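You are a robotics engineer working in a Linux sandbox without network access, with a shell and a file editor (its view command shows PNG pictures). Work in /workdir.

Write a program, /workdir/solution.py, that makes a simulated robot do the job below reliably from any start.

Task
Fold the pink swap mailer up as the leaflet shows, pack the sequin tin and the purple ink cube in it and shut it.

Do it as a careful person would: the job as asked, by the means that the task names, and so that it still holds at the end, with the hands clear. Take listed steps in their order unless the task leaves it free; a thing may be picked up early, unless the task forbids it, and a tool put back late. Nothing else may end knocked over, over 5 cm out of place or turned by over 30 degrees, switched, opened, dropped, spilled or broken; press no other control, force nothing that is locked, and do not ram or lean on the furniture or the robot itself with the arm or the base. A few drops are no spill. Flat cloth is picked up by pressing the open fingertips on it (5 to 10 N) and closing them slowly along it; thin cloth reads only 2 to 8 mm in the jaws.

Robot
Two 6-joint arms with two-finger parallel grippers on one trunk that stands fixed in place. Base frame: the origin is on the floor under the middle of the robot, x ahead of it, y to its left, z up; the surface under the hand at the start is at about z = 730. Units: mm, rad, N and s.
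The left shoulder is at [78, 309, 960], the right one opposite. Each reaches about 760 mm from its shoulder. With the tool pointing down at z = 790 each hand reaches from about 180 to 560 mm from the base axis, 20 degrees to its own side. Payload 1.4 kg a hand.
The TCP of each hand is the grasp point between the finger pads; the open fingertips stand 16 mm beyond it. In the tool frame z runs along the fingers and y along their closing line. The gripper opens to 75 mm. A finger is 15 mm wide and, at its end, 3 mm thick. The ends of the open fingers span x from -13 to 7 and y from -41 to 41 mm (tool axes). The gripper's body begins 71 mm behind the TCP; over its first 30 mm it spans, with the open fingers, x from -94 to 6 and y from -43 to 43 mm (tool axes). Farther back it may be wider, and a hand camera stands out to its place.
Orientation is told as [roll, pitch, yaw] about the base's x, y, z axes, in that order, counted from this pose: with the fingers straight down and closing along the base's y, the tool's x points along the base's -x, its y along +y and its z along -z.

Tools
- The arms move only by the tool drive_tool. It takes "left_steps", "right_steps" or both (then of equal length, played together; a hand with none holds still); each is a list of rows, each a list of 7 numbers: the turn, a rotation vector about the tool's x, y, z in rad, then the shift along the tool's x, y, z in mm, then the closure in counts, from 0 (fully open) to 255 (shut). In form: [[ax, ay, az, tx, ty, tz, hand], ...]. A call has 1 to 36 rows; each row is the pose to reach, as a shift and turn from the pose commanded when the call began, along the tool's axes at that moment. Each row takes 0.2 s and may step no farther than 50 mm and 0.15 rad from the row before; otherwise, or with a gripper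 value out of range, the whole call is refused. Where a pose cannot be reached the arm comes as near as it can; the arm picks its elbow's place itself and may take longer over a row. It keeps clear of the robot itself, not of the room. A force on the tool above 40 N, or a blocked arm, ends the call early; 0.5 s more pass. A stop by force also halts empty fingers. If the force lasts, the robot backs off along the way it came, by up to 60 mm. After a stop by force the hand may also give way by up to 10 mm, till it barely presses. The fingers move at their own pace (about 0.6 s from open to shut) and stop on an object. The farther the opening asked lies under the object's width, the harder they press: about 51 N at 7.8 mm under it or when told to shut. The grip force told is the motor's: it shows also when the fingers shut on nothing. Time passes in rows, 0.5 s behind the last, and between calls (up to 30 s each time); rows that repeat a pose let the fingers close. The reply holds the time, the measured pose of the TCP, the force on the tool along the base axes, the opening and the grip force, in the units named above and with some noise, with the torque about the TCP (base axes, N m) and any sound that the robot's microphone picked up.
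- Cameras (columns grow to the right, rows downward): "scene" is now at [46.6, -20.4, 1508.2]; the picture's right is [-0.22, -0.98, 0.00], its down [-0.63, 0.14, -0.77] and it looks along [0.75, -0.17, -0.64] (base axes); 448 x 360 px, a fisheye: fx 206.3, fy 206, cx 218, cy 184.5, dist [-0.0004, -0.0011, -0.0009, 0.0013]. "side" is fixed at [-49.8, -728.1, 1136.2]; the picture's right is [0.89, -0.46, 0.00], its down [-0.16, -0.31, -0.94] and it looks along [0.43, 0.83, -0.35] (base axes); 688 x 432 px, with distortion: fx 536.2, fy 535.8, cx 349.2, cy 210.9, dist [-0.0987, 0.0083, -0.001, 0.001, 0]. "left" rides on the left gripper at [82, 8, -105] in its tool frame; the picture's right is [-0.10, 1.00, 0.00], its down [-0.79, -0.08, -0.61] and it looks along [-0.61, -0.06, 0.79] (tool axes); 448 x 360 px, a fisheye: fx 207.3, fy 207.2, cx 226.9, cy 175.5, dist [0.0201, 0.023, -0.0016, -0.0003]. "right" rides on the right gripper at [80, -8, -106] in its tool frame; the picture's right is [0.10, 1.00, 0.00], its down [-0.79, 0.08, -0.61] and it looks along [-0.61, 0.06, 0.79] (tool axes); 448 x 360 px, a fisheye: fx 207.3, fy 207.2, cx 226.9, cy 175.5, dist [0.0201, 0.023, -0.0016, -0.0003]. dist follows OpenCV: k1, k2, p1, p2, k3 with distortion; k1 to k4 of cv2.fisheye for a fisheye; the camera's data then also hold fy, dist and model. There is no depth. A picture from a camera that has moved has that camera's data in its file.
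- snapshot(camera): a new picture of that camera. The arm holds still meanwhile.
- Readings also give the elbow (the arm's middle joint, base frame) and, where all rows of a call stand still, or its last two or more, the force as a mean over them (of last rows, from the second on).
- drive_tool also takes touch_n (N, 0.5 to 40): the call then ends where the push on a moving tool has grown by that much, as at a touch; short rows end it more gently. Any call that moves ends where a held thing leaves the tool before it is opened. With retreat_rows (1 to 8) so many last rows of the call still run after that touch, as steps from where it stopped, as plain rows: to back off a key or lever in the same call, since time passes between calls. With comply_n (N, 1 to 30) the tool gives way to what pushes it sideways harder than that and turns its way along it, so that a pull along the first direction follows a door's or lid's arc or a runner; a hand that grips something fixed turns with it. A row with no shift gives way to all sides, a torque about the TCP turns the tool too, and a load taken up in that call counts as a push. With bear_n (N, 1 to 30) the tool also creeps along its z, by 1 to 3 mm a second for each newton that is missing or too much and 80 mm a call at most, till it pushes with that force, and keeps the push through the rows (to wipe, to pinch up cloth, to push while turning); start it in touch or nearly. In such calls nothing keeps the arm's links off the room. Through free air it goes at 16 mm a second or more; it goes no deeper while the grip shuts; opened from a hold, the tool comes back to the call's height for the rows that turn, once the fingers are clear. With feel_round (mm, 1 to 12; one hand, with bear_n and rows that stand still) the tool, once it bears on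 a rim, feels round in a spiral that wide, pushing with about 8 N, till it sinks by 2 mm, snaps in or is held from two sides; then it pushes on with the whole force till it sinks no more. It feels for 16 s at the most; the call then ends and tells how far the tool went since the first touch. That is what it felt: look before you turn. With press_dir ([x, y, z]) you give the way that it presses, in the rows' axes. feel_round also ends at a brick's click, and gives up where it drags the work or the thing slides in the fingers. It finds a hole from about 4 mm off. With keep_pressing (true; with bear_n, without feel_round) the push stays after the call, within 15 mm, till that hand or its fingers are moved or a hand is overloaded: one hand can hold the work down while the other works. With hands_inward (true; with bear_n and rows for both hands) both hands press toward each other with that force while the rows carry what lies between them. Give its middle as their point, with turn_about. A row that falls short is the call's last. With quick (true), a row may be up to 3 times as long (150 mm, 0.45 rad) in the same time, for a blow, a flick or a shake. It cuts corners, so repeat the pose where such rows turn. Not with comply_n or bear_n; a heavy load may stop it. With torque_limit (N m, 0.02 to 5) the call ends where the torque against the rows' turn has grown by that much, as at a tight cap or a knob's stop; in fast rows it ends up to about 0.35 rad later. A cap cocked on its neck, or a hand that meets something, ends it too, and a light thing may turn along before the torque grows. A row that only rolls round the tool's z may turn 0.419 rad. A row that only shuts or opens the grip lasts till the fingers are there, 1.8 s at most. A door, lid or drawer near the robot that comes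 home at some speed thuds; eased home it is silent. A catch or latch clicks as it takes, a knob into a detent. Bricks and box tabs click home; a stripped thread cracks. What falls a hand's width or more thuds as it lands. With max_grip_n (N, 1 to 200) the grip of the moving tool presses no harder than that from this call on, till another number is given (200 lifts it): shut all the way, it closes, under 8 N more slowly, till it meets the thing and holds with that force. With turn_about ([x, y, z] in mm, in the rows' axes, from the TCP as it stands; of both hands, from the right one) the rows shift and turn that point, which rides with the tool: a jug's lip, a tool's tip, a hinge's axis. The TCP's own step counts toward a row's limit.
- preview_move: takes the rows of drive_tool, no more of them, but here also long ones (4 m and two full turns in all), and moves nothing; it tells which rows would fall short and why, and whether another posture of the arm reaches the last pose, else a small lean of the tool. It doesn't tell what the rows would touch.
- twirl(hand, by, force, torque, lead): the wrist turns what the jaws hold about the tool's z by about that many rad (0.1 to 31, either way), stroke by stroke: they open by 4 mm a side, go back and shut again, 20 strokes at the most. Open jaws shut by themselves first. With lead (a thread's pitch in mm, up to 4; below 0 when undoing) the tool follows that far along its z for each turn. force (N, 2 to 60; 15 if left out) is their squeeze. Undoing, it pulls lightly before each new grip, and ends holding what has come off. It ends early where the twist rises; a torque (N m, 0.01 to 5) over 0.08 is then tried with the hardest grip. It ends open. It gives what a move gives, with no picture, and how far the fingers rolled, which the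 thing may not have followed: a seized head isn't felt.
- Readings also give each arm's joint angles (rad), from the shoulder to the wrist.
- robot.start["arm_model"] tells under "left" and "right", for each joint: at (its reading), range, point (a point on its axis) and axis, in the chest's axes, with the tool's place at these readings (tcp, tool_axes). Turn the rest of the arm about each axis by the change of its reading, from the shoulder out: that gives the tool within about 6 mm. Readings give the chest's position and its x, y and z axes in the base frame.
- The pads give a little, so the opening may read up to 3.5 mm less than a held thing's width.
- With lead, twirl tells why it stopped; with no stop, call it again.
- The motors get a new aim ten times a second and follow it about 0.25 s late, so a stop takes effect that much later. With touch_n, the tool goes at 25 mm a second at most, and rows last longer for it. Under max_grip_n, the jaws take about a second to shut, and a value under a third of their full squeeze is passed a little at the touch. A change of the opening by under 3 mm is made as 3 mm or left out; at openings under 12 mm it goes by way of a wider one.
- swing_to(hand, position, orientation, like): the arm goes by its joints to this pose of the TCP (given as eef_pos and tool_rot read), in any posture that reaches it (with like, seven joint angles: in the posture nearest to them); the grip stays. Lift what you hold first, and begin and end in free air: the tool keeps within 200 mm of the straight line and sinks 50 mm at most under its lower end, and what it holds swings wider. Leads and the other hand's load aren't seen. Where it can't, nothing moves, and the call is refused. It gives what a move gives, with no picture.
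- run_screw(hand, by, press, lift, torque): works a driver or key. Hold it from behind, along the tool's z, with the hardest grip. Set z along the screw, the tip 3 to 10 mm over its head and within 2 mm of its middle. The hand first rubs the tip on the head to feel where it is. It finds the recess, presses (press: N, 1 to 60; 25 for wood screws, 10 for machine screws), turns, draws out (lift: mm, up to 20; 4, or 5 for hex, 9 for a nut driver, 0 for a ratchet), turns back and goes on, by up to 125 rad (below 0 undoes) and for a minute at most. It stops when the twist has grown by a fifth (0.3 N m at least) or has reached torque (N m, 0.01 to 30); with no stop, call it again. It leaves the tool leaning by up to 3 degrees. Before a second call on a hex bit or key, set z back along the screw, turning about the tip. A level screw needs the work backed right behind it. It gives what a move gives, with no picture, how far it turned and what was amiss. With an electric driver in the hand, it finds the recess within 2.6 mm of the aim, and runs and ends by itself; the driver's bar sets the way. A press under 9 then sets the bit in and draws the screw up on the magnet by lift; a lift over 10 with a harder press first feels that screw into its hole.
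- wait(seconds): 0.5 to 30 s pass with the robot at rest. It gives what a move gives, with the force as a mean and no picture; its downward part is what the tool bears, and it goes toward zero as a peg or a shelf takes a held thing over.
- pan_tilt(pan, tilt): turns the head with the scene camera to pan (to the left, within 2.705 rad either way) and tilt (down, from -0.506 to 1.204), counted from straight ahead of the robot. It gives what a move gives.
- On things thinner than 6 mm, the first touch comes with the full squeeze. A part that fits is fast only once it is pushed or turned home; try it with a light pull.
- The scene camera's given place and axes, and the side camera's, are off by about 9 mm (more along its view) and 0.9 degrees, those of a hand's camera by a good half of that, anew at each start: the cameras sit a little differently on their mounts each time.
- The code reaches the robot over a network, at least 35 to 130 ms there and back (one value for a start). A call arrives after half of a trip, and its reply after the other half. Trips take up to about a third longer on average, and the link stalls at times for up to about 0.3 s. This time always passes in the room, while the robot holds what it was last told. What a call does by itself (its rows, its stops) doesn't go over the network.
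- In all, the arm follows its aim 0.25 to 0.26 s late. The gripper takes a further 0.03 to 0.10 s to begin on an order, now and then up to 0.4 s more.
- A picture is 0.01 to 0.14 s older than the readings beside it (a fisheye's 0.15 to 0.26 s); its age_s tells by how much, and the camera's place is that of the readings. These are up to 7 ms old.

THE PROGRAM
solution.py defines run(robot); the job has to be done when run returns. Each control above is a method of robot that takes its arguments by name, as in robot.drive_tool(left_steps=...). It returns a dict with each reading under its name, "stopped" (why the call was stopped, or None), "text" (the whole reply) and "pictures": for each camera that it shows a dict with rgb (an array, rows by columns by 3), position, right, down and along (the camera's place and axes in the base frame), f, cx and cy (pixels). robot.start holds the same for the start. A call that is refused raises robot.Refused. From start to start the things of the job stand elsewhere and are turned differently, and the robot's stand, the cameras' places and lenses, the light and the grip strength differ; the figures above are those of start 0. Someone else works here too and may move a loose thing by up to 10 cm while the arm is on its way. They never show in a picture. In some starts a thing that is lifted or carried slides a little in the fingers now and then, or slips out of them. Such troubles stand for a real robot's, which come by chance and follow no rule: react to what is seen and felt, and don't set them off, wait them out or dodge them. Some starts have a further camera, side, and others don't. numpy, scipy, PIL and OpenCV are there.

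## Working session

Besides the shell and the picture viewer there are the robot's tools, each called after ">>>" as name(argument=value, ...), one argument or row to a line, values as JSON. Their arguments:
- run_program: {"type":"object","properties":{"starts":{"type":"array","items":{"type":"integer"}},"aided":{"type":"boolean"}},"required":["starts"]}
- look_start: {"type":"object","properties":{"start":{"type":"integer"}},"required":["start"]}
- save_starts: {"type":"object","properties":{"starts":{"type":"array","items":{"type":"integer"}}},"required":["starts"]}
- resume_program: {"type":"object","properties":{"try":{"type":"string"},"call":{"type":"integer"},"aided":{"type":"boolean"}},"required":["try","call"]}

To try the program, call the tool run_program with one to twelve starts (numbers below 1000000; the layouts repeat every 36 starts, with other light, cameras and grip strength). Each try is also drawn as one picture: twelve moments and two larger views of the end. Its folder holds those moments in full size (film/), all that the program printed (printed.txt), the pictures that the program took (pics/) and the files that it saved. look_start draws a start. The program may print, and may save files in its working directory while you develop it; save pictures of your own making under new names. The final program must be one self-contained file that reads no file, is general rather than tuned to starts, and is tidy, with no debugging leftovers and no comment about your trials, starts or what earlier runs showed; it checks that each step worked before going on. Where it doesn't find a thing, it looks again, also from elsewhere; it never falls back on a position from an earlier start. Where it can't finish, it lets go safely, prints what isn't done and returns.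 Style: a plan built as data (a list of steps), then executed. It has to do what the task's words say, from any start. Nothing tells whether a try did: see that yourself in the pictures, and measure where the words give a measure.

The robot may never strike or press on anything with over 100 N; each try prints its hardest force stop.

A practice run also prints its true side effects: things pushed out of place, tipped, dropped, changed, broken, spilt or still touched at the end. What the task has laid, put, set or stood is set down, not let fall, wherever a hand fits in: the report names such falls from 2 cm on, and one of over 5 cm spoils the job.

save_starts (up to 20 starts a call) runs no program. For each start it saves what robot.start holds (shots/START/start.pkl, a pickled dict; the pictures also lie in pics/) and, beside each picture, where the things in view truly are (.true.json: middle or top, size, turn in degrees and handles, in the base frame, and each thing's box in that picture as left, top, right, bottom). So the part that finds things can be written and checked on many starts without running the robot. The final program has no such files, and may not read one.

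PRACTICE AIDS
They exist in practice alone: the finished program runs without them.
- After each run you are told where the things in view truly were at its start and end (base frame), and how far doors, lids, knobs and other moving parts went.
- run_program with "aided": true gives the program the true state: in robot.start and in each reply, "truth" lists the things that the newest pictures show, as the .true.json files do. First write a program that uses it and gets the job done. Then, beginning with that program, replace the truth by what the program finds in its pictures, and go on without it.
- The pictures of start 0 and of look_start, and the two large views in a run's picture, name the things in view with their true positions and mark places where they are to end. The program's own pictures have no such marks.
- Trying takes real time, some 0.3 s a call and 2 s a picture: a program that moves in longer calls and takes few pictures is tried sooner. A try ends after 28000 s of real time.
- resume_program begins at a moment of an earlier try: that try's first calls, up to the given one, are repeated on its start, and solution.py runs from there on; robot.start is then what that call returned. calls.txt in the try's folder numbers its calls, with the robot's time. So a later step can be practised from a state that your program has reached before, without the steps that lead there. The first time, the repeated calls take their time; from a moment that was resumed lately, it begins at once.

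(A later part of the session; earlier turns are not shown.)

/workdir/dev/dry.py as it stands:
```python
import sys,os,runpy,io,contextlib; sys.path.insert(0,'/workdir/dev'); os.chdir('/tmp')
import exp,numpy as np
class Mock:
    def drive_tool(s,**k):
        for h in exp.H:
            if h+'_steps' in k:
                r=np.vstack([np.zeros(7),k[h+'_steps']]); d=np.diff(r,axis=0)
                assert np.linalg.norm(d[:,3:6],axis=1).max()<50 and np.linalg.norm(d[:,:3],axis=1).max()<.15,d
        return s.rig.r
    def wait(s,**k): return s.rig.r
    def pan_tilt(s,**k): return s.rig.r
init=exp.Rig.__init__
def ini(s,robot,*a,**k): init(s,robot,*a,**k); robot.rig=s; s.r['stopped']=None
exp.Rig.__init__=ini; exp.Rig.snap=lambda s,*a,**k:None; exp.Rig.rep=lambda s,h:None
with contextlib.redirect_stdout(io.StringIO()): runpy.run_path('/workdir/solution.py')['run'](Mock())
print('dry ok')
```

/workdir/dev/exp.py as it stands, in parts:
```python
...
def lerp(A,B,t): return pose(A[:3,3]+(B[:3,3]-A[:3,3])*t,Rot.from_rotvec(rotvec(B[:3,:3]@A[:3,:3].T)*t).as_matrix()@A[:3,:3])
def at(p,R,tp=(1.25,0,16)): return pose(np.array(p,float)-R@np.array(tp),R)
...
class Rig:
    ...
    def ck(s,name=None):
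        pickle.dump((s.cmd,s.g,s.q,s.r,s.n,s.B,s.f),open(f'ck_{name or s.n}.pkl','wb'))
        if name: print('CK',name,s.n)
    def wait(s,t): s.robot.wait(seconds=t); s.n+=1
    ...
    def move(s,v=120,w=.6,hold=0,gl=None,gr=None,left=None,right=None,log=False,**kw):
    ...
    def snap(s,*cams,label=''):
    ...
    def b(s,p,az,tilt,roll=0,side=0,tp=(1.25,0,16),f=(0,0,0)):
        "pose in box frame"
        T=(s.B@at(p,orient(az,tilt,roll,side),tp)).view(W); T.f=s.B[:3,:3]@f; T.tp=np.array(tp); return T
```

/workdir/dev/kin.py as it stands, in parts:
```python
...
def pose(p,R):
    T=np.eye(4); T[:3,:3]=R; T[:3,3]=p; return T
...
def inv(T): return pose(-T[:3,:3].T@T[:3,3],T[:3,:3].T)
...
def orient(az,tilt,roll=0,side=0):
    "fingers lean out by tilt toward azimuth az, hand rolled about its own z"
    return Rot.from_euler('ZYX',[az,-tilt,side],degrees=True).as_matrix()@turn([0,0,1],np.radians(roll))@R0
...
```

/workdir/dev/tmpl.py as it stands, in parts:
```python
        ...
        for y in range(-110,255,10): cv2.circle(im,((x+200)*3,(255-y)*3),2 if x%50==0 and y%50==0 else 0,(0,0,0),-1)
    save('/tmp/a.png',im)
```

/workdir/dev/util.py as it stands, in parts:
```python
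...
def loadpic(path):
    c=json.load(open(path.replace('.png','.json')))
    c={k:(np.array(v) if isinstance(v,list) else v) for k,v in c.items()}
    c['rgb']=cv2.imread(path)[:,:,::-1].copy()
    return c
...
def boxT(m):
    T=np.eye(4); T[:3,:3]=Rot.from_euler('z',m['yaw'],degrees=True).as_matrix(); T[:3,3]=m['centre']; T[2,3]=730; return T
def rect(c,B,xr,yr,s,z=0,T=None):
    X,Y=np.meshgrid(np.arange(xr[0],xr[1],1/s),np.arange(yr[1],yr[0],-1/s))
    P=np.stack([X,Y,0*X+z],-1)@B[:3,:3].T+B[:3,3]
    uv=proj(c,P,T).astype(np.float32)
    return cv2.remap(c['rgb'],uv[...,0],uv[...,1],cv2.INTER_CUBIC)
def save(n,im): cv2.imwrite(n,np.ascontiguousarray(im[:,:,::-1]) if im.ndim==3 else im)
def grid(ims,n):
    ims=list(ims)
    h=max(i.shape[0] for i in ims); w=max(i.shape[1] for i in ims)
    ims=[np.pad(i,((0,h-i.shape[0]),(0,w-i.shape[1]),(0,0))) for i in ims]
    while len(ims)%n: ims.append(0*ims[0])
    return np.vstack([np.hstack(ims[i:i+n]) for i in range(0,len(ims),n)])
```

>>> resume_program(
  try="022_start8",
  call=27,
  aided=true,
)

```text
start 8: the program ran to its end; ended at 110 s after 39 calls; force stops 0; side effects: swap box front is still touched; swap box right front ear is still touched; picture: runs/024_start8/film.png
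truly, at the start (base frame, mm): pink swap mailer middle [347.0, 42.0, 731.0], turned -96.0 degrees; sequin tin middle [397.0, -184.0, 739.0], turned -117.0 degrees; pink swap mailer inside top [351.0, 42.0, 732.0], turned -96.0 degrees; purple ink cube middle [545.0, 195.0, 739.0], turned 31.0 degrees; pink swap mailer right inner wall middle [331.0, -114.0, 731.0], turned to -0.0 degrees (shut 90.0, open 0.0); pink swap mailer right wall top middle [334.0, -88.0, 731.0], turned to -0.0 degrees (shut 90.0, open 0.0); pink swap mailer right outer wall middle [336.0, -62.0, 731.0], turned to -0.0 degrees (shut 90.0, open 0.0); pink swap mailer left inner wall middle [363.0, 198.0, 731.0], turned to -0.0 degrees (shut 90.0, open 0.0); pink swap mailer left wall top middle [360.0, 173.0, 731.0], turned to -0.0 degrees (shut 90.0, open 0.0); pink swap mailer right front ear middle [264.0, -50.0, 731.0], turned to -0.0 degrees (shut 90.0, open 0.0); pink swap mailer left outer wall middle [357.0, 147.0, 731.0], turned to -0.0 degrees (shut 90.0, open 0.0); pink swap mailer left front ear middle [284.0, 149.0, 731.0], turned to -0.0 degrees (shut 90.0, open 0.0); pink swap mailer right back ear middle [410.0, -65.0, 731.0], turned to 0.0 degrees (shut 90.0, open 0.0); pink swap mailer left back ear middle [430.0, 134.0, 731.0], turned to 0.0 degrees (shut 90.0, open 0.0); pink swap mailer front wall middle [273.0, 50.0, 731.0], turned to 0.0 degrees (shut 90.0, open 0.0); pink swap mailer right lid wing middle [488.0, -63.0, 731.0], turned to 0.0 degrees (shut 90.0, open 0.0)
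truly, at the end (base frame, mm): pink swap mailer middle [392.0, 35.0, 731.0], turned -98.0 degrees; sequin tin middle [397.0, -184.0, 739.0], turned -117.0 degrees; pink swap mailer inside top [396.0, 35.0, 732.0], turned -98.0 degrees; purple ink cube middle [545.0, 195.0, 739.0], turned 31.0 degrees; pink swap mailer right front ear middle [309.0, -24.0, 751.0], turned to 111.4 degrees (shut 90.0, open 0.0); pink swap mailer front wall middle [318.0, 46.0, 731.0], turned to 0.0 degrees (shut 90.0, open 0.0); pink swap mailer left front ear middle [334.0, 145.0, 731.0], turned to 0.0 degrees (shut 90.0, open 0.0); pink swap mailer right outer wall middle [376.0, -69.0, 731.0], turned to 0.0 degrees (shut 90.0, open 0.0); pink swap mailer left outer wall middle [407.0, 139.0, 731.0], turned to 0.0 degrees (shut 90.0, open 0.0); pink swap mailer right wall top middle [373.0, -95.0, 731.0], turned to -0.0 degrees (shut 90.0, open 0.0); pink swap mailer left wall top middle [411.0, 165.0, 731.0], turned to -0.0 degrees (shut 90.0, open 0.0); pink swap mailer right inner wall middle [369.0, -120.0, 731.0], turned to -0.0 degrees (shut 90.0, open 0.0); pink swap mailer left inner wall middle [414.0, 191.0, 731.0], turned to -0.0 degrees (shut 90.0, open 0.0); pink swap mailer right back ear middle [450.0, -75.0, 731.0], turned to 0.0 degrees (shut 90.0, open 0.0); pink swap mailer back wall middle [466.0, 24.0, 731.0], turned to -0.0 degrees (shut 90.0, open 0.0); pink swap mailer left back ear middle [479.0, 124.0, 731.0], turned to 0.0 degrees (shut 90.0, open 0.0)
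truly, parts that move: pink swap mailer right inner wall turns from 90 (shut) to 0 (open) degrees: -0 at the start, -0 to -0 on the way, -0 at the end; pink swap mailer right wall top turns from 90 (shut) to 0 (open) degrees: -0 at the start, -0 to -0 on the way, -0 at the end; pink swap mailer right outer wall turns from 90 (shut) to 0 (open) degrees: -0 at the start, -0 to -0 on the way, 0 at the end; pink swap mailer left inner wall turns from 90 (shut) to 0 (open) degrees: -0 at the start, -0 to -0 on the way, -0 at the end; pink swap mailer left wall top turns from 90 (shut) to 0 (open) degrees: -0 at the start, -0 to -0 on the way, -0 at the end; pink swap mailer right front ear turns from 90 (shut) to 0 (open) degrees: -0 at the start, -0 to 172 on the way, 111.4 at the end; pink swap mailer left outer wall turns from 90 (shut) to 0 (open) degrees: -0 at the start, -0 to -0 on the way, 0 at the end; pink swap mailer left front ear turns from 90 (shut) to 0 (open) degrees: -0 at the start, -0 to -0 on the way, 0 at the end
  r aim [118.3 -68.   23.3] dev [-19.6   5.8  -0.7] [1.1 4.2 0.1] F [ 0.7 -1.2  0.6] gap 37.0
31  ([392.0, 35.0, 731.0], -98.0, 0) RFE=2
33 rel ([392.0, 35.0, 731.0], -98.0, 0) RFE=2
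  r aim [108.1 -68.   35.5] dev [-8.1  4.2 -3. ] [ 1.1  1.8 -0.2] F [ 1.7 -1.7  1.3] gap 37.0
37  ([392.0, 35.0, 731.0], -98.0, 0) RFE=59
39 rel ([392.0, 35.0, 731.0], -98.0, 0) RFE=26
  r aim [ 90.5 -68.   33.2] dev [ 3.5 -1.9 -2.7] [-0.3 -0.5 -0. ] F [ 1.4 -0.4 -0.4] gap 0.0
42  ([392.0, 35.0, 731.0], -98.0, 0) RFE=62
44 rel ([392.0, 35.0, 731.0], -98.0, 0) RFE=32
  r aim [ 78.5 -68.   35.3] dev [ 1.9 -1.8 -1.7] [-0.3 -0.5  0. ] F [ 0.5 -0.3 -0.3] gap 0.0
46  ([392.0, 35.0, 731.0], -98.0, 0) RFE=84
48 rel ([392.0, 35.0, 731.0], -98.0, 0) RFE=41
  r aim [ 66.5 -68.   33.2] dev [ 2.4 -0.1 -0.6] [-0.3 -0.4 -0.1] F [ 2.4 -0.7  0.7] gap 0.0
50  ([392.0, 35.0, 731.0], -98.0, 0) RFE=104
52 rel ([392.0, 35.0, 731.0], -98.0, 0) RFE=53
54 30s ([392.0, 35.0, 731.0], -98.0, 0) RFE=53
  r aim [ 56.  -68.   27.1] dev [ 2.5 -1.6  0. ] [-0.4 -0.4  0. ] F [ 1.1 -0.4  1.3] gap 0.0
56  ([392.0, 35.0, 731.0], -98.0, 0) RFE=125
58 rel ([392.0, 35.0, 731.0], -98.0, 0) RFE=69
  r aim [ 48.2 -68.   17.8] dev [ 0.7 -0.4  1.3] [-0.1 -0.2  0. ] F [0.4 1.2 0.5] gap 0.0
60  ([392.0, 35.0, 731.0], -98.0, 0) RFE=148
62 rel ([392.0, 35.0, 731.0], -98.0, 0) RFE=91
  r aim [ 44.  -68.    6.4] dev [ 0.9 -0.8  0.2] [-0.3 -0.2  0. ] F [ 0.5 -0.4  1.2] gap 0.0
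64  ([392.0, 35.0, 731.0], -98.0, 0) RFE=172
66 rel ([392.0, 35.0, 731.0], -98.0, 0) RFE=111
```

```bash
cd /workdir && cat > solution.py <<'E'
import sys; sys.path.insert(0,'/workdir/dev')
from exp import *
def run(robot):
    R=Rig(robot,8,('024_start8',56))
    Y=-68; ty=2.3
    P=lambda x,z,f=(0,0,0),t=3:R.b([x,Y,z],180,t,-90,tp=(1.25,ty,16),f=f)
    def A(a,r,N=0,T=0,t=30):
        c,s=np.cos(np.radians(a)),np.sin(np.radians(a)); return P(78.5+r*c,r*s+.3,(-N*c-T*s,0,-N*s+T*c),t)
    def rel(top):
        R.move(right=[A(a,38) for a in range(top,29,-10)],v=80); R.snap('right',label='rel')
    rel(130); R.wait(30); R.snap('right',label='30s')
    for top,w in ((130,0),(130,20),(150,0),(170,0),(170,10),(180,0)):
        R.move(right=[A(a,35) for a in range(30,top+1,10)]+([A(180,35,T=8)] if top==180 else []),v=80)
        if w: R.wait(w)
        R.snap('right',label=f'held {w}')
        rel(top)
    R.wait(30); R.snap('right',label='30s')
    ty=-2.3
    R.move(right=[A(40,65,t=10),A(90,65,t=0),A(130,60,t=0),A(130,38,t=0)])
    for lo in (60,40,20):
        R.move(right=[A(a,38,t=0) for a in range(130,lo-1,-10)],v=80); R.snap('right',label='back')
        R.move(right=[A(a,38,t=0) for a in range(lo,131,10)],v=80); R.snap('right',label='rel')
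E
python3 dev/dry.py
```

```text
dry okNEAR line 19 [ -3. 129.  31.  66. 104.]
NEAR line 21 [ 10. 129.  48.  66. 117.]
NEAR line 22 [ 10. 129.  48.  66. 117.]
NEAR line 21 [ 10. 129.  43.  66. 112.]
NEAR line 22 [ 10. 129.  43.  66. 112.]
NEAR line 21 [ 10. 129.  38.  66. 100.]
NEAR line 22 [ 10. 129.  38.  66. 100.]
```

>>> resume_program(
  try="024_start8",
  call=56,
  aided=true,
)

```text
start 8: the program ran to its end; ended at 254 s after 45 calls; force stops 0; side effects: swap box front is still touched; picture: runs/025_start8/film.png
truly, at the start (base frame, mm): pink swap mailer middle [347.0, 42.0, 731.0], turned -96.0 degrees; sequin tin middle [397.0, -184.0, 739.0], turned -117.0 degrees; pink swap mailer inside top [351.0, 42.0, 732.0], turned -96.0 degrees; purple ink cube middle [545.0, 195.0, 739.0], turned 31.0 degrees; pink swap mailer right inner wall middle [331.0, -114.0, 731.0], turned to -0.0 degrees (shut 90.0, open 0.0); pink swap mailer right wall top middle [334.0, -88.0, 731.0], turned to -0.0 degrees (shut 90.0, open 0.0); pink swap mailer right outer wall middle [336.0, -62.0, 731.0], turned to -0.0 degrees (shut 90.0, open 0.0); pink swap mailer left inner wall middle [363.0, 198.0, 731.0], turned to -0.0 degrees (shut 90.0, open 0.0); pink swap mailer left wall top middle [360.0, 173.0, 731.0], turned to -0.0 degrees (shut 90.0, open 0.0); pink swap mailer right front ear middle [264.0, -50.0, 731.0], turned to -0.0 degrees (shut 90.0, open 0.0); pink swap mailer left outer wall middle [357.0, 147.0, 731.0], turned to -0.0 degrees (shut 90.0, open 0.0); pink swap mailer left front ear middle [284.0, 149.0, 731.0], turned to -0.0 degrees (shut 90.0, open 0.0); pink swap mailer right back ear middle [410.0, -65.0, 731.0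], turned to 0.0 degrees (shut 90.0, open 0.0); pink swap mailer left back ear middle [430.0, 134.0, 731.0], turned to 0.0 degrees (shut 90.0, open 0.0); pink swap mailer front wall middle [273.0, 50.0, 731.0], turned to 0.0 degrees (shut 90.0, open 0.0); pink swap mailer right lid wing middle [488.0, -63.0, 731.0], turned to 0.0 degrees (shut 90.0, open 0.0)
truly, at the end (base frame, mm): pink swap mailer middle [392.0, 35.0, 731.0], turned -98.0 degrees; sequin tin middle [397.0, -184.0, 739.0], turned -117.0 degrees; pink swap mailer inside top [396.0, 35.0, 732.0], turned -98.0 degrees; purple ink cube middle [545.0, 195.0, 739.0], turned 31.0 degrees; pink swap mailer right front ear middle [306.0, -44.0, 749.0], turned to 54.1 degrees (shut 90.0, open 0.0); pink swap mailer front wall middle [318.0, 46.0, 731.0], turned to 0.0 degrees (shut 90.0, open 0.0); pink swap mailer left front ear middle [334.0, 145.0, 731.0], turned to 0.0 degrees (shut 90.0, open 0.0); pink swap mailer left outer wall middle [407.0, 139.0, 731.0], turned to 0.0 degrees (shut 90.0, open 0.0); pink swap mailer right outer wall middle [376.0, -69.0, 731.0], turned to -0.0 degrees (shut 90.0, open 0.0); pink swap mailer left wall top middle [411.0, 165.0, 731.0], turned to -0.0 degrees (shut 90.0, open 0.0); pink swap mailer right wall top middle [373.0, -95.0, 731.0], turned to -0.0 degrees (shut 90.0, open 0.0); pink swap mailer right inner wall middle [369.0, -120.0, 731.0], turned to -0.0 degrees (shut 90.0, open 0.0); pink swap mailer left inner wall middle [415.0, 191.0, 731.0], turned to -0.0 degrees (shut 90.0, open 0.0); pink swap mailer back wall middle [466.0, 24.0, 731.0], turned to -0.0 degrees (shut 90.0, open 0.0); pink swap mailer right back ear middle [450.0, -75.0, 731.0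], turned to 0.0 degrees (shut 90.0, open 0.0); pink swap mailer left back ear middle [479.0, 124.0, 731.0], turned to 0.0 degrees (shut 90.0, open 0.0)
truly, parts that move: pink swap mailer right inner wall turns from 90 (shut) to 0 (open) degrees: -0 at the start, -0 to -0 on the way, -0 at the end; pink swap mailer right wall top turns from 90 (shut) to 0 (open) degrees: -0 at the start, -0 to -0 on the way, -0 at the end; pink swap mailer right outer wall turns from 90 (shut) to 0 (open) degrees: -0 at the start, -0 to -0 on the way, -0 at the end; pink swap mailer left inner wall turns from 90 (shut) to 0 (open) degrees: -0 at the start, -0 to -0 on the way, -0 at the end; pink swap mailer left wall top turns from 90 (shut) to 0 (open) degrees: -0 at the start, -0 to -0 on the way, -0 at the end; pink swap mailer right front ear turns from 90 (shut) to 0 (open) degrees: -0 at the start, -0 to 172 on the way, 54.1 at the end; pink swap mailer left outer wall turns from 90 (shut) to 0 (open) degrees: -0 at the start, -0 to -0 on the way, 0 at the end; pink swap mailer left front ear turns from 90 (shut) to 0 (open) degrees: -0 at the start, -0 to -0 on the way, 0 at the end
58 rel ([392.0, 35.0, 731.0], -98.0, 0) RFE=63
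60 30s ([392.0, 35.0, 731.0], -98.0, 0) RFE=63
62 held 0 ([392.0, 35.0, 731.0], -98.0, 0) RFE=125
64 rel ([392.0, 35.0, 731.0], -98.0, 0) RFE=67
67 held 20 ([392.0, 35.0, 731.0], -98.0, 0) RFE=127
69 rel ([392.0, 35.0, 731.0], -98.0, 0) RFE=75
71 held 0 ([392.0, 35.0, 731.0], -98.0, 0) RFE=146
73 rel ([392.0, 35.0, 731.0], -98.0, 0) RFE=80
75 held 0 ([392.0, 35.0, 731.0], -98.0, 0) RFE=170
77 rel ([392.0, 35.0, 731.0], -98.0, 0) RFE=89
80 held 10 ([392.0, 35.0, 731.0], -98.0, 0) RFE=170
82 rel ([392.0, 35.0, 731.0], -98.0, 0) RFE=102
84 held 0 ([392.0, 35.0, 731.0], -98.0, 0) RFE=172
86 rel ([392.0, 35.0, 731.0], -98.0, 0) RFE=103
88 30s ([392.0, 35.0, 731.0], -98.0, 0) RFE=103
NEAR line 19 [ -3. 129.  31.  66. 104.]
NEAR line 21 [ 10. 129.  48.  66. 117.]
91 back ([392.0, 35.0, 731.0], -98.0, 0) RFE=57
NEAR line 22 [ 10. 129.  48.  66. 117.]
93 rel ([392.0, 35.0, 731.0], -98.0, 0) RFE=83
NEAR line 21 [ 10. 129.  43.  66. 112.]
95 back ([392.0, 35.0, 731.0], -98.0, 0) RFE=37
NEAR line 22 [ 10. 129.  43.  66. 112.]
97 rel ([392.0, 35.0, 731.0], -98.0, 0) RFE=69
NEAR line 21 [ 10. 129.  38.  66. 100.]
99 back ([392.0, 35.0, 731.0], -98.0, 0) RFE=23
NEAR line 22 [ 10. 129.  38.  66. 100.]
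101 rel ([392.0, 35.0, 731.0], -98.0, 0) RFE=54
```

```bash
cd /workdir
cat > solution.py <<'E'
import sys; sys.path.insert(0,'/workdir/dev')
from exp import *
def run(robot):
    R=Rig(robot,8,('022_start8','ear'))
    X=30
    L=lambda x,y,z,f=0:R.b([x,y,z],0,40,f=(0,0,-f))
    def P(y,z,f=(0,0,0),t=3,side=0,yaw=0): return R.b([X+5,y,z+2.4*np.sin(np.radians(t))],90,t,90+yaw,side,tp=(6.5,18.4,16),f=f)
    R.move(left=[R.b([-40,-68,25],15,30),L(X,35,20)],right=[R.b([130,-68,40],180,0,-90),R.b([120,-104,40],90,10,90)],gr=128)
    R.move(left=[L(X,35,3),L(X,35,3,20)],v=50)
    R.move(right=[P(-104,12)])
    R.snap('right'); R.ck('front')
    for N,yaw,side,lift in ((4,8,25,0),(4,0,25,0),(4,8,25,4),(4,0,0,4),(5.5,8,25,2)):
        R.move(right=[P(-105,12,yaw=yaw)])
        R.move(right=[P(-105,0,yaw=yaw),P(-105,0,(0,0,-3),yaw=yaw),P(-99,0,(0,3,-3),yaw=yaw),P(-99,0,(0,N,-3),yaw=yaw)],v=30,log=True)
        R.move(right=[P(-99,0,(0,N,0),yaw=yaw),P(-99,lift,(0,N,.7),side=side,yaw=yaw)],v=20,w=.3,log=True)
        R.snap('right',label='rock')
        R.move(right=[P(-99,lift,(0,N,.7),side=side,yaw=-yaw/2),P(-99,lift+3,(0,N,1),t=25,side=side),P(-99,lift+5,(0,N,1),t=50,side=side)],v=20,w=.5,log=True)
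        R.snap('right',label='lean')
        R.move(right=[P(-88,4,t=50,side=side)],v=20,log=True)
        R.snap('right',label='under')
        R.move(right=[P(-115,8,t=50,side=side),P(-110,30,t=20),P(-85,15,t=15),P(-85,2,(0,0,-3),t=15),P(-85,15,t=15)])
E
python3 dev/dry.py; python3 - <<'E'
import sys; sys.path.insert(0,'/workdir/dev')
from kin import *
print(orient(90,0,98,0)[:,0].round(2),orient(90,0,90,25)[:,0].round(2))
E
```

```text
dry ok
[0.99 0.14 0.  ] [ 0.91 -0.   -0.42]NEAR line 9 [ 74. 191.  48.   2. 127.]
NEAR line 17 [ 35. 221. -23.  39.  72.]
NEAR line 19 [101. 221. -26.  39.  65.]
NEAR line 21 [ 34. 221. -29.  39.  67.]
NEAR line 15 [  9. 221. 109.  39.  91.]
NEAR line 17 [ 38. 221. -23.  39.  72.]
NEAR line 19 [101. 221. -26.  39.  65.]
NEAR line 21 [ 34. 221. -29.  39.  67.]
NEAR line 17 [ 35. 221. -19.  39.  76.]
NEAR line 19 [101. 221. -26.  39.  65.]
NEAR line 21 [ 34. 221. -29.  39.  67.]
NEAR line 15 [  7. 221. 110.  39.  91.]
NEAR line 17 [  7. 221. -14.  39.  78.]
NEAR line 19 [ 99. 221. -15.  39.  67.]
NEAR line 21 [ 34. 221. -27.  39.  69.]
NEAR line 15 [  9. 221. 107.  39.  92.]
NEAR line 17 [ 29. 221. -20.  39.  76.]
NEAR line 19 [ 98. 221. -26.  39.  65.]
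NEAR line 21 [ 34. 221. -29.  39.  67.]
```

```bash
cd /workdir && cat >> dev/exp.py <<'E'
    def w(s,p,az,tilt,roll=0,side=0,tp=(1.25,0,16),f=(0,0,0)):
        "pose in base frame, z over the table"
        T=at(np.add(p,[0,0,730]),orient(az,tilt,roll,side),tp).view(W); T.f=np.array(f,float); T.tp=np.array(tp); return T
    def nat(s,h,p,tilt,f=(0,0,0),roll=0):
        return s.w(p,np.degrees(np.arctan2(p[1]-(300 if h=='left' else -300),p[0]-60)),tilt,roll,f=f)
    def drag(s,pl,pr,goal,N=5,mu=.5):
        B0=s.B; B1=boxT(dict(yaw=goal[2],centre=[*goal[:2],0])); c=np.r_[(np.add(pl,pr))/2,0]; C=pose(c,np.eye(3)); Wp={}
        for h,p in zip(H,(pl,pr)):
            P=np.array([(lerp(B0@C,B1@C,t)@inv(C)@[*p,2.5,1])[:3]-[0,0,730] for t in np.linspace(0,1,9)]); V=np.gradient(P,axis=0); V/=np.linalg.norm(V,axis=1)[:,None]
            Wp[h]=[s.nat(h,P[0]+[0,0,25],20),s.nat(h,P[0],20),s.nat(h,P[0],20,(0,0,-N))]+[s.nat(h,p,20,v*mu*N-[0,0,N]) for p,v in zip(P,V)]+[s.nat(h,P[-1],20,(0,0,-N)),s.nat(h,P[-1],20),s.nat(h,P[-1]+[0,0,30],20)]
        s.move(**{h:Wp[h][:1] for h in H},gl=255,gr=255); s.move(**{h:Wp[h][1:] for h in H},v=60)
E
cat > solution.py <<'E'
import sys; sys.path.insert(0,'/workdir/dev')
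from exp import *
def run(robot):
    R=Rig(robot,8,('022_start8','ear'))
    R.move(left=[R.b([-40,-68,45],15,30),R.w([545,195,60],-12,15,43)],right=[R.b([130,-68,50],180,0,-90),R.w([397,-184,60],0,0)],gl=0,gr=0)
    R.move(left=[R.w([545,195,6],-12,15,43)],right=[R.w([397,-184,4],0,0)],v=60)
    R.move(gl=255,gr=255,hold=5,max_grip_n=15,log=True)
    R.move(left=[R.w([545,195,50],-12,15,43),R.w([500,340,50],0,5),R.w([500,340,5],0,5)],right=[R.w([397,-184,50],0,0),R.w([450,-380,50],0,0),R.w([450,-380,4],0,0)])
    R.move(gl=0,gr=0,hold=3,max_grip_n=200)
    R.move(left=[R.w([500,340,60],0,5)],right=[R.w([450,-380,60],0,0)])
    R.snap('side')
    R.drag((-100,85),(100,-70),(400,-10,-45))
    R.snap('side')
    if not hasattr(robot,'start'): R.B=boxT(dict(yaw=-45,centre=[400,-10,0]))
    R.drag((-35,150),(35,-80),(390,-30,0))
    R.snap('side','right','left')
E
python3 dev/dry.py
```

```text
dry ok
```

>>> resume_program(
  try="022_start8",
  call=27,
  aided=true,
)

```text
start 8: the program crashed; ended at 57 s after 8 calls; force stops 0; side effects: swap tin on the floor; swap tin was dropped, not set down; sequin tin was let fall 67 cm into its place; picture: runs/026_start8/film.png
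truly, at the start (base frame, mm): pink swap mailer middle [347.0, 42.0, 731.0], turned -96.0 degrees; sequin tin middle [397.0, -184.0, 739.0], turned -117.0 degrees; pink swap mailer inside top [351.0, 42.0, 732.0], turned -96.0 degrees; purple ink cube middle [545.0, 195.0, 739.0], turned 31.0 degrees; pink swap mailer right inner wall middle [331.0, -114.0, 731.0], turned to -0.0 degrees (shut 90.0, open 0.0); pink swap mailer right wall top middle [334.0, -88.0, 731.0], turned to -0.0 degrees (shut 90.0, open 0.0); pink swap mailer right outer wall middle [336.0, -62.0, 731.0], turned to -0.0 degrees (shut 90.0, open 0.0); pink swap mailer left inner wall middle [363.0, 198.0, 731.0], turned to -0.0 degrees (shut 90.0, open 0.0); pink swap mailer left wall top middle [360.0, 173.0, 731.0], turned to -0.0 degrees (shut 90.0, open 0.0); pink swap mailer right front ear middle [264.0, -50.0, 731.0], turned to -0.0 degrees (shut 90.0, open 0.0); pink swap mailer left outer wall middle [357.0, 147.0, 731.0], turned to -0.0 degrees (shut 90.0, open 0.0); pink swap mailer left front ear middle [284.0, 149.0, 731.0], turned to -0.0 degrees (shut 90.0, open 0.0); pink swap mailer right back ear middle [410.0, -65.0, 731.0], turned to 0.0 degrees (shut 90.0, open 0.0); pink swap mailer left back ear middle [430.0, 134.0, 731.0], turned to 0.0 degrees (shut 90.0, open 0.0); pink swap mailer front wall middle [273.0, 50.0, 731.0], turned to 0.0 degrees (shut 90.0, open 0.0); pink swap mailer right lid wing middle [488.0, -63.0, 731.0], turned to 0.0 degrees (shut 90.0, open 0.0)
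truly, at the end (base frame, mm): pink swap mailer middle [323.0, 27.0, 731.0], turned -117.0 degrees; sequin tin middle [451.0, -383.0, 9.0], turned -118.0 degrees; pink swap mailer inside top [327.0, 25.0, 732.0], turned -117.0 degrees; purple ink cube middle [500.0, 345.0, 739.0], turned 0.0 degrees; pink swap mailer right wall top middle [264.0, -91.0, 731.0], turned to -0.0 degrees (shut 90.0, open 0.0); pink swap mailer right inner wall middle [253.0, -114.0, 731.0], turned to -0.0 degrees (shut 90.0, open 0.0); pink swap mailer left back ear middle [434.0, 83.0, 731.0], turned to 0.0 degrees (shut 90.0, open 0.0); pink swap mailer right outer wall middle [276.0, -67.0, 731.0], turned to 0.0 degrees (shut 90.0, open 0.0); pink swap mailer right front ear middle [213.0, -30.0, 731.0], turned to 0.0 degrees (shut 90.0, open 0.0); pink swap mailer left wall top middle [382.0, 144.0, 731.0], turned to 0.0 degrees (shut 90.0, open 0.0); pink swap mailer left outer wall middle [371.0, 120.0, 731.0], turned to 0.0 degrees (shut 90.0, open 0.0); pink swap mailer left inner wall middle [394.0, 167.0, 731.0], turned to 0.0 degrees (shut 90.0, open 0.0); pink swap mailer left lid wing middle [499.0, 39.0, 731.0], turned to 0.0 degrees (shut 90.0, open 0.0); pink swap mailer right back ear middle [344.0, -96.0, 731.0], turned to 0.0 degrees (shut 90.0, open 0.0); pink swap mailer back wall middle [391.0, -7.0, 731.0], turned to -0.0 degrees (shut 90.0, open 0.0); pink swap mailer front wall middle [257.0, 60.0, 731.0], turned to 0.0 degrees (shut 90.0, open 0.0)
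truly, parts that move: pink swap mailer right inner wall turns from 90 (shut) to 0 (open) degrees: -0 at the start, -0 to -0 on the way, -0 at the end; pink swap mailer right wall top turns from 90 (shut) to 0 (open) degrees: -0 at the start, -0 to -0 on the way, -0 at the end; pink swap mailer right outer wall turns from 90 (shut) to 0 (open) degrees: -0 at the start, -0 to -0 on the way, 0 at the end; pink swap mailer left inner wall turns from 90 (shut) to 0 (open) degrees: -0 at the start, -0 to -0 on the way, 0 at the end; pink swap mailer left wall top turns from 90 (shut) to 0 (open) degrees: -0 at the start, -0 to -0 on the way, 0 at the end; pink swap mailer right front ear turns from 90 (shut) to 0 (open) degrees: -0 at the start, -0 to -0 on the way, 0 at the end; pink swap mailer left outer wall turns from 90 (shut) to 0 (open) degrees: -0 at the start, -0 to -0 on the way, 0 at the end; pink swap mailer left front ear turns from 90 (shut) to 0 (open) degrees: -0 at the start, -0 to -0 on the way, 0 at the end
  l aim [-179.7  129.2    6. ] dev [ 0.6 -0.9  0.2] [ 0.1  0.1 -0.3] F [0.4 0.6 0.7] gap 33.8
  r aim [216.2  35.4   4. ] dev [-1.2  0.8 -0.7] [0.2 0.2 0. ] F [-0.7  1.2  1.3] gap 46.5
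SOUND {'heard': 'thud, thud'}
34  ([323.0, 27.0, 731.0], -117.0, 0) 
NEAR line 112 [141. 167. -29. 114. 121.]
Traceback (most recent call last):
  File "solution.py", line 12, in run
    R.drag((-100,85),(100,-70),(400,-10,-45))
    ~~~~~~^^^^^^^^^^^^^^^^^^^^^^^^^^^^^^^^^^^
  File "/workdir/dev/exp.py", line 112, in drag
    s.move(**{h:Wp[h][:1] for h in H},gl=255,gr=255); s.move(**{h:Wp[h][1:] for h in H},v=60)
    ~~~~~~^^^^^^^^^^^^^^^^^^^^^^^^^^^^^^^^^^^^^^^^^^
  File "/workdir/dev/exp.py", line 70, in move
    raise SystemError('SHORT '+k[:5]+t[:120])
SystemError: SHORT rightrow 16 (row 16: the arm would meet the robot's body; short by 13.0 mm and 0.035 rad)
```

View /workdir/dev/sheet.jpg

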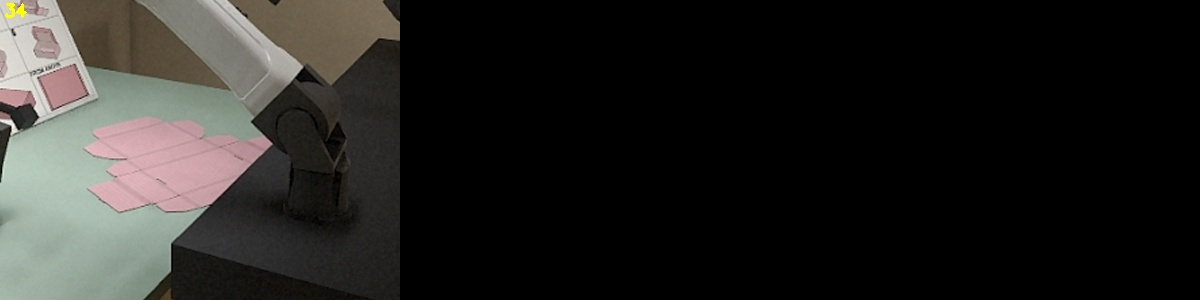

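```bash
cd /workdir/dev && python3 - <<'E'
from util import *
ims=[]
B=np.eye(4);B[:3,:3]=Rot.from_euler('z',-90,degrees=True).as_matrix();B[2,3]=730
for s in range(36):
    c=loadpic(f'../shots/{s}/pics/000_scene.png'); im=rect(c,B,(-600,700),(100,950),.2).copy()
    for y in (-400,-200,0,200,400):
        for x in (200,400,600,800): cv2.circle(im,(int((600-y)*.2),int((950-x)*.2)),1,(255,0,0),-1)
    cv2.putText(im,str(s),(3,14),0,.5,(255,255,0),2); ims.append(im)
save('/tmp/a.png',grid(ims,6))
E
```

```text
(no output)
```

View /tmp/a.png

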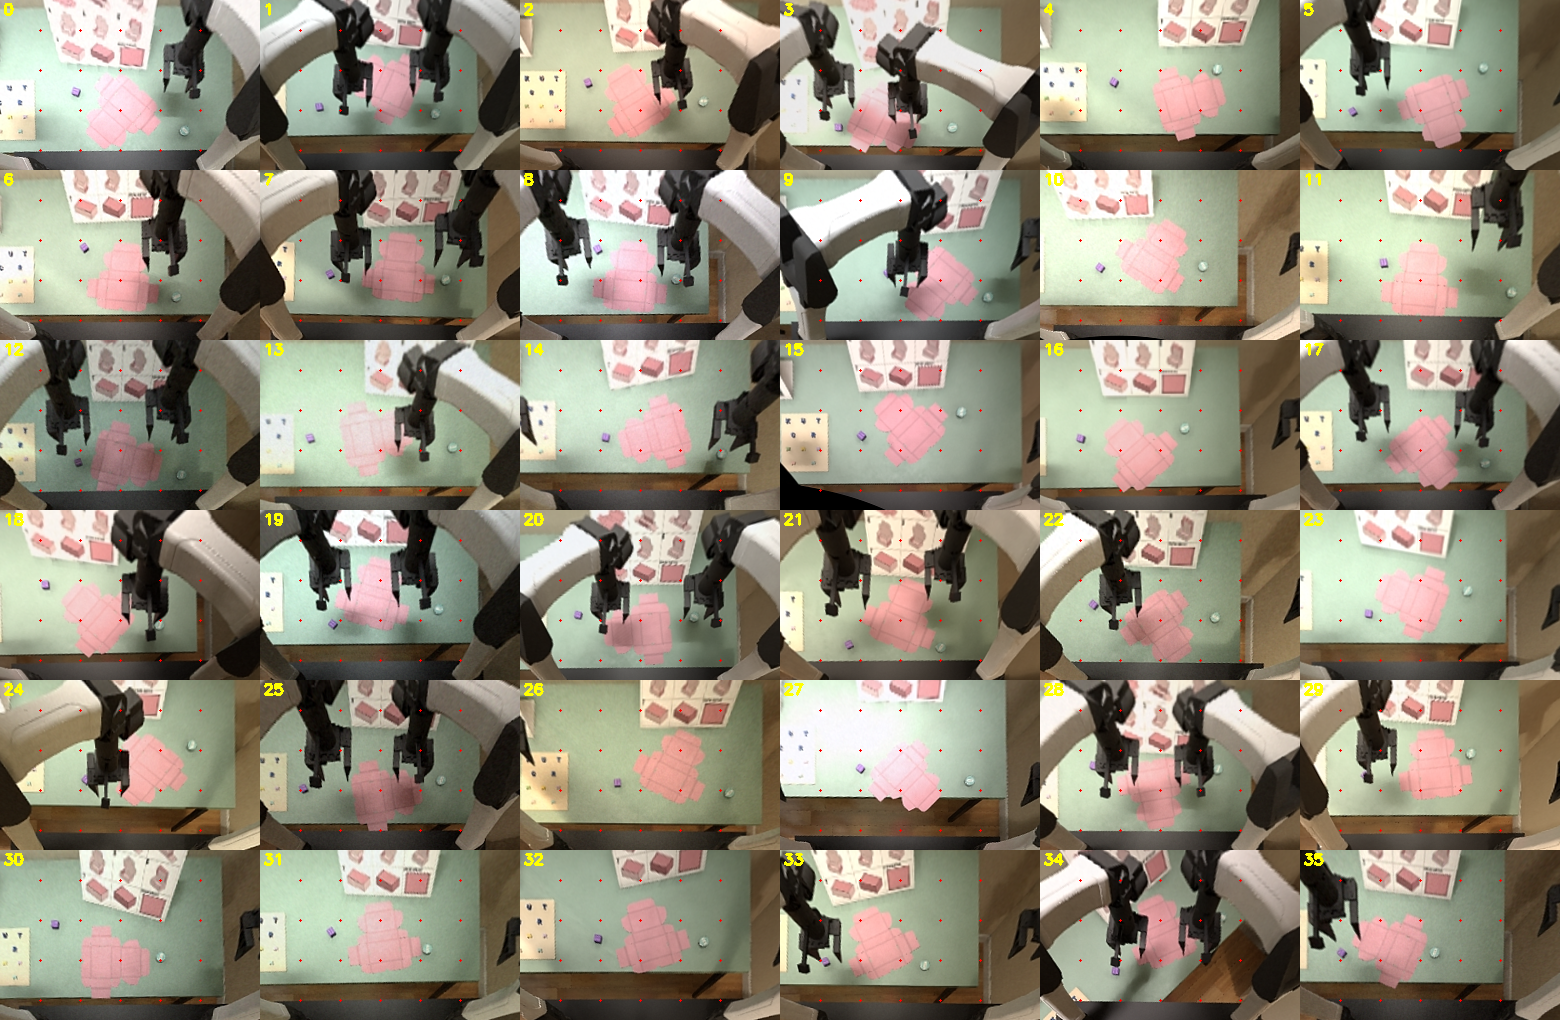

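```bash
cd /workdir && python3 - <<'E'
s=open('solution.py').read()
s=s.replace("[450,-380,","[560,-280,").replace("-280,50],0,0","-280,50],0,15").replace("-280,4],0,0","-280,4],0,15").replace("-280,60],0,0","-280,60],0,15").replace("-184,60],0,0","-184,60],0,15").replace("-184,4],0,0","-184,4],0,15").replace("-184,50],0,0","-184,50],0,15").replace("],0,5)","],0,15,43)")
s=s.replace("    R.move(left=[R.b([-40,-68,45],15,30),R.w(","    R.move(left=[R.b([-40,-68,3],15,30),R.b([-40,-68,45],15,30)])\n    R.move(left=[R.b([-40,-68,45],15,30),R.w(")
open('solution.py','w').write(s)
E
python3 dev/dry.py
```

```text
dry ok
```

>>> resume_program(
  try="022_start8",
  call=27,
  aided=true,
)

```text
start 8: the program ran to its end; ended at 75 s after 16 calls; force stops 0; side effects: none; picture: runs/027_start8/film.png
truly, at the start (base frame, mm): pink swap mailer middle [347.0, 42.0, 731.0], turned -96.0 degrees; sequin tin middle [397.0, -184.0, 739.0], turned -117.0 degrees; pink swap mailer inside top [351.0, 42.0, 732.0], turned -96.0 degrees; purple ink cube middle [545.0, 195.0, 739.0], turned 31.0 degrees; pink swap mailer right inner wall middle [331.0, -114.0, 731.0], turned to -0.0 degrees (shut 90.0, open 0.0); pink swap mailer right wall top middle [334.0, -88.0, 731.0], turned to -0.0 degrees (shut 90.0, open 0.0); pink swap mailer right outer wall middle [336.0, -62.0, 731.0], turned to -0.0 degrees (shut 90.0, open 0.0); pink swap mailer left inner wall middle [363.0, 198.0, 731.0], turned to -0.0 degrees (shut 90.0, open 0.0); pink swap mailer left wall top middle [360.0, 173.0, 731.0], turned to -0.0 degrees (shut 90.0, open 0.0); pink swap mailer right front ear middle [264.0, -50.0, 731.0], turned to -0.0 degrees (shut 90.0, open 0.0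); pink swap mailer left outer wall middle [357.0, 147.0, 731.0], turned to -0.0 degrees (shut 90.0, open 0.0); pink swap mailer left front ear middle [284.0, 149.0, 731.0], turned to -0.0 degrees (shut 90.0, open 0.0); pink swap mailer right back ear middle [410.0, -65.0, 731.0], turned to 0.0 degrees (shut 90.0, open 0.0); pink swap mailer left back ear middle [430.0, 134.0, 731.0], turned to 0.0 degrees (shut 90.0, open 0.0); pink swap mailer front wall middle [273.0, 50.0, 731.0], turned to 0.0 degrees (shut 90.0, open 0.0); pink swap mailer right lid wing middle [488.0, -63.0, 731.0], turned to 0.0 degrees (shut 90.0, open 0.0)
truly, at the end (base frame, mm): pink swap mailer middle [386.0, -16.0, 731.0], turned -20.0 degrees; sequin tin middle [561.0, -282.0, 739.0], turned -117.0 degrees; pink swap mailer inside top [388.0, -12.0, 732.0], turned -20.0 degrees; purple ink cube middle [499.0, 342.0, 739.0], turned 42.0 degrees; pink swap mailer left lid wing middle [352.0, 156.0, 731.0], turned to 0.0 degrees (shut 90.0, open 0.0); pink swap mailer right front ear middle [456.0, -119.0, 731.0], turned to 0.0 degrees (shut 90.0, open 0.0); pink swap mailer left back ear middle [316.0, 86.0, 731.0], turned to 0.1 degrees (shut 90.0, open 0.0); pink swap mailer front wall middle [361.0, -87.0, 731.0], turned to 0.0 degrees (shut 90.0, open 0.0); pink swap mailer lid middle [436.0, 124.0, 731.0], turned to 0.0 degrees (shut 90.0, open 0.0); pink swap mailer right outer wall middle [485.0, -51.0, 731.0], turned to 0.0 degrees (shut 90.0, open 0.0); pink swap mailer back wall middle [411.0, 55.0, 731.0], turned to -0.0 degrees (shut 90.0, open 0.0); pink swap mailer right wall top middle [510.0, -60.0, 731.0], turned to -0.0 degrees (shut 90.0, open 0.0); pink swap mailer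 right inner wall middle [534.0, -69.0, 731.0], turned to 0.1 degrees (shut 90.0, open 0.0); pink swap mailer left outer wall middle [287.0, 19.0, 731.0], turned to 0.0 degrees (shut 90.0, open 0.0); pink swap mailer tuck flap middle [460.0, 191.0, 731.0], turned to 0.0 degrees (shut 90.0, open 0.0); pink swap mailer left wall top middle [263.0, 28.0, 731.0], turned to 0.0 degrees (shut 90.0, open 0.0)
truly, parts that move: pink swap mailer right inner wall turns from 90 (shut) to 0 (open) degrees: -0 at the start, -0 to 0.1 on the way, 0.1 at the end; pink swap mailer right wall top turns from 90 (shut) to 0 (open) degrees: -0 at the start, -0.1 to -0 on the way, -0 at the end; pink swap mailer right outer wall turns from 90 (shut) to 0 (open) degrees: -0 at the start, -0 to -0 on the way, 0 at the end; pink swap mailer left inner wall turns from 90 (shut) to 0 (open) degrees: -0 at the start, -0 to -0 on the way, 0 at the end; pink swap mailer left wall top turns from 90 (shut) to 0 (open) degrees: -0 at the start, -0 to -0 on the way, 0 at the end; pink swap mailer right front ear turns from 90 (shut) to 0 (open) degrees: -0 at the start, -0 to -0 on the way, 0 at the end; pink swap mailer left outer wall turns from 90 (shut) to 0 (open) degrees: -0 at the start, -0 to -0 on the way, 0 at the end; pink swap mailer left front ear turns from 90 (shut) to 0 (open) degrees: -0 at the start, -0 to -0 on the way, 0 at the end
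  l aim [-179.7  129.2    6. ] dev [-0.5 -0.5 -0.9] [-0.2  0.1  0.1] F [ 0.7  0.2 -0.4] gap 34.0
  r aim [216.2  35.4   4. ] dev [-0.5 -0.6 -1.2] [ 0.   0.1 -0.1] F [ 0.9 -0.4  0.8] gap 46.8
35  ([392.0, 35.0, 731.0], -98.0, 0) 
38  ([377.0, 2.0, 731.0], -64.0, 0) 
43  ([386.0, -16.0, 731.0], -20.0, 0)
```

View /workdir/dev/sheet.jpg

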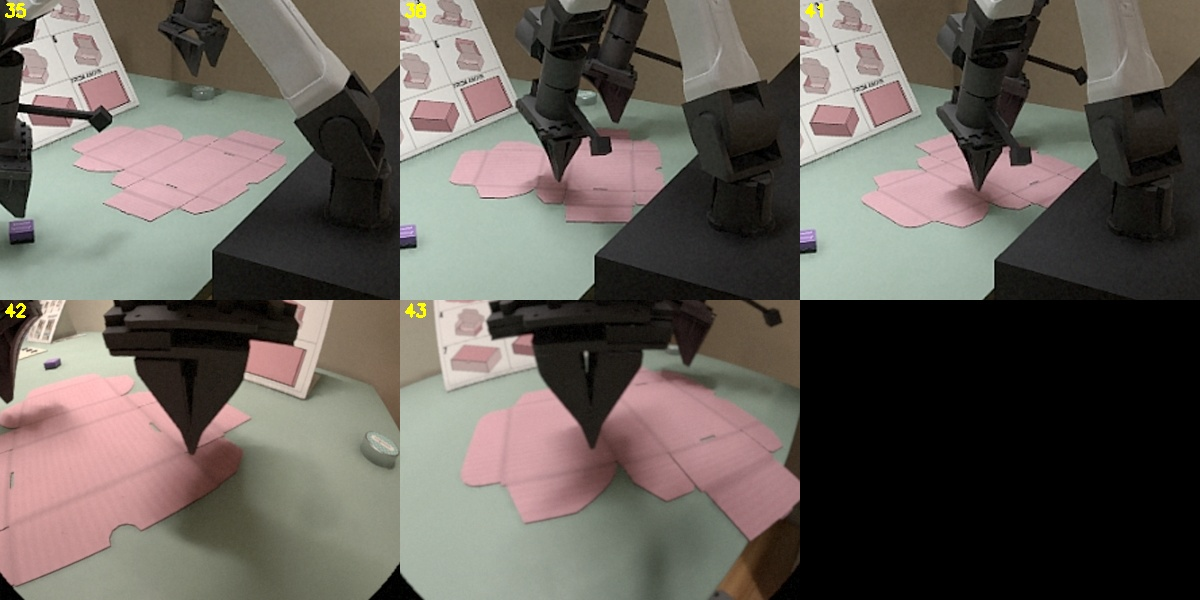

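```bash
cd /workdir && cat > solution.py <<'E'
import sys; sys.path.insert(0,'/workdir/dev')
from exp import *
def run(robot):
    R=Rig(robot,8,('027_start8',43))
    X=30
    L=lambda x,y,z,f=0:R.b([x,y,z],-40,30,f=(0,0,-f))
    def P(y,z,f=(0,0,0),t=3,side=0,yaw=0): return R.b([X-5,y,z+2.4*np.sin(np.radians(t))],90,t,-90-yaw,-side,tp=(6.5,-18.4,16),f=f)
    R.move(left=[L(X,35,20)],right=[P(-104,30)],gr=128)
    R.move(left=[L(X,35,3),L(X,35,3,20)],v=50)
    R.move(right=[P(-104,12)])
    R.snap('right'); R.ck('front')
    for N,yaw,side,lift in ((4,8,25,0),(4,0,25,0),(4,8,25,4),(4,0,0,4),(5.5,8,25,2)):
        R.move(right=[P(-105,12,yaw=yaw)])
        R.move(right=[P(-105,0,yaw=yaw),P(-105,0,(0,0,-3),yaw=yaw),P(-99,0,(0,3,-3),yaw=yaw),P(-99,0,(0,N,-3),yaw=yaw)],v=30,log=True)
        R.move(right=[P(-99,0,(0,N,0),yaw=yaw),P(-99,lift,(0,N,.7),side=side,yaw=yaw)],v=20,w=.3,log=True)
        R.snap('right',label='rock')
        R.move(right=[P(-99,lift,(0,N,.7),side=side,yaw=-yaw/2),P(-99,lift+3,(0,N,1),t=25,side=side),P(-99,lift+5,(0,N,1),t=50,side=side)],v=20,w=.5,log=True)
        R.snap('right',label='lean')
        R.move(right=[P(-88,4,t=50,side=side)],v=20,log=True)
        R.snap('right',label='under')
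        R.move(right=[P(-115,8,t=50,side=side),P(-110,30,t=20),P(-85,15,t=15),P(-85,2,(0,0,-3),t=15),P(-85,15,t=15)])
E
python3 dev/dry.py
```

```text
dry okNEAR line 15 [  5. 194.  99.  70.  94.]
```

```bash
cd /workdir && sed -i 's/-90-yaw/-90+yaw/; s/\],-40,30,f=/],-55,38,f=/' solution.py && python3 dev/dry.py
```

```text
dry ok
```

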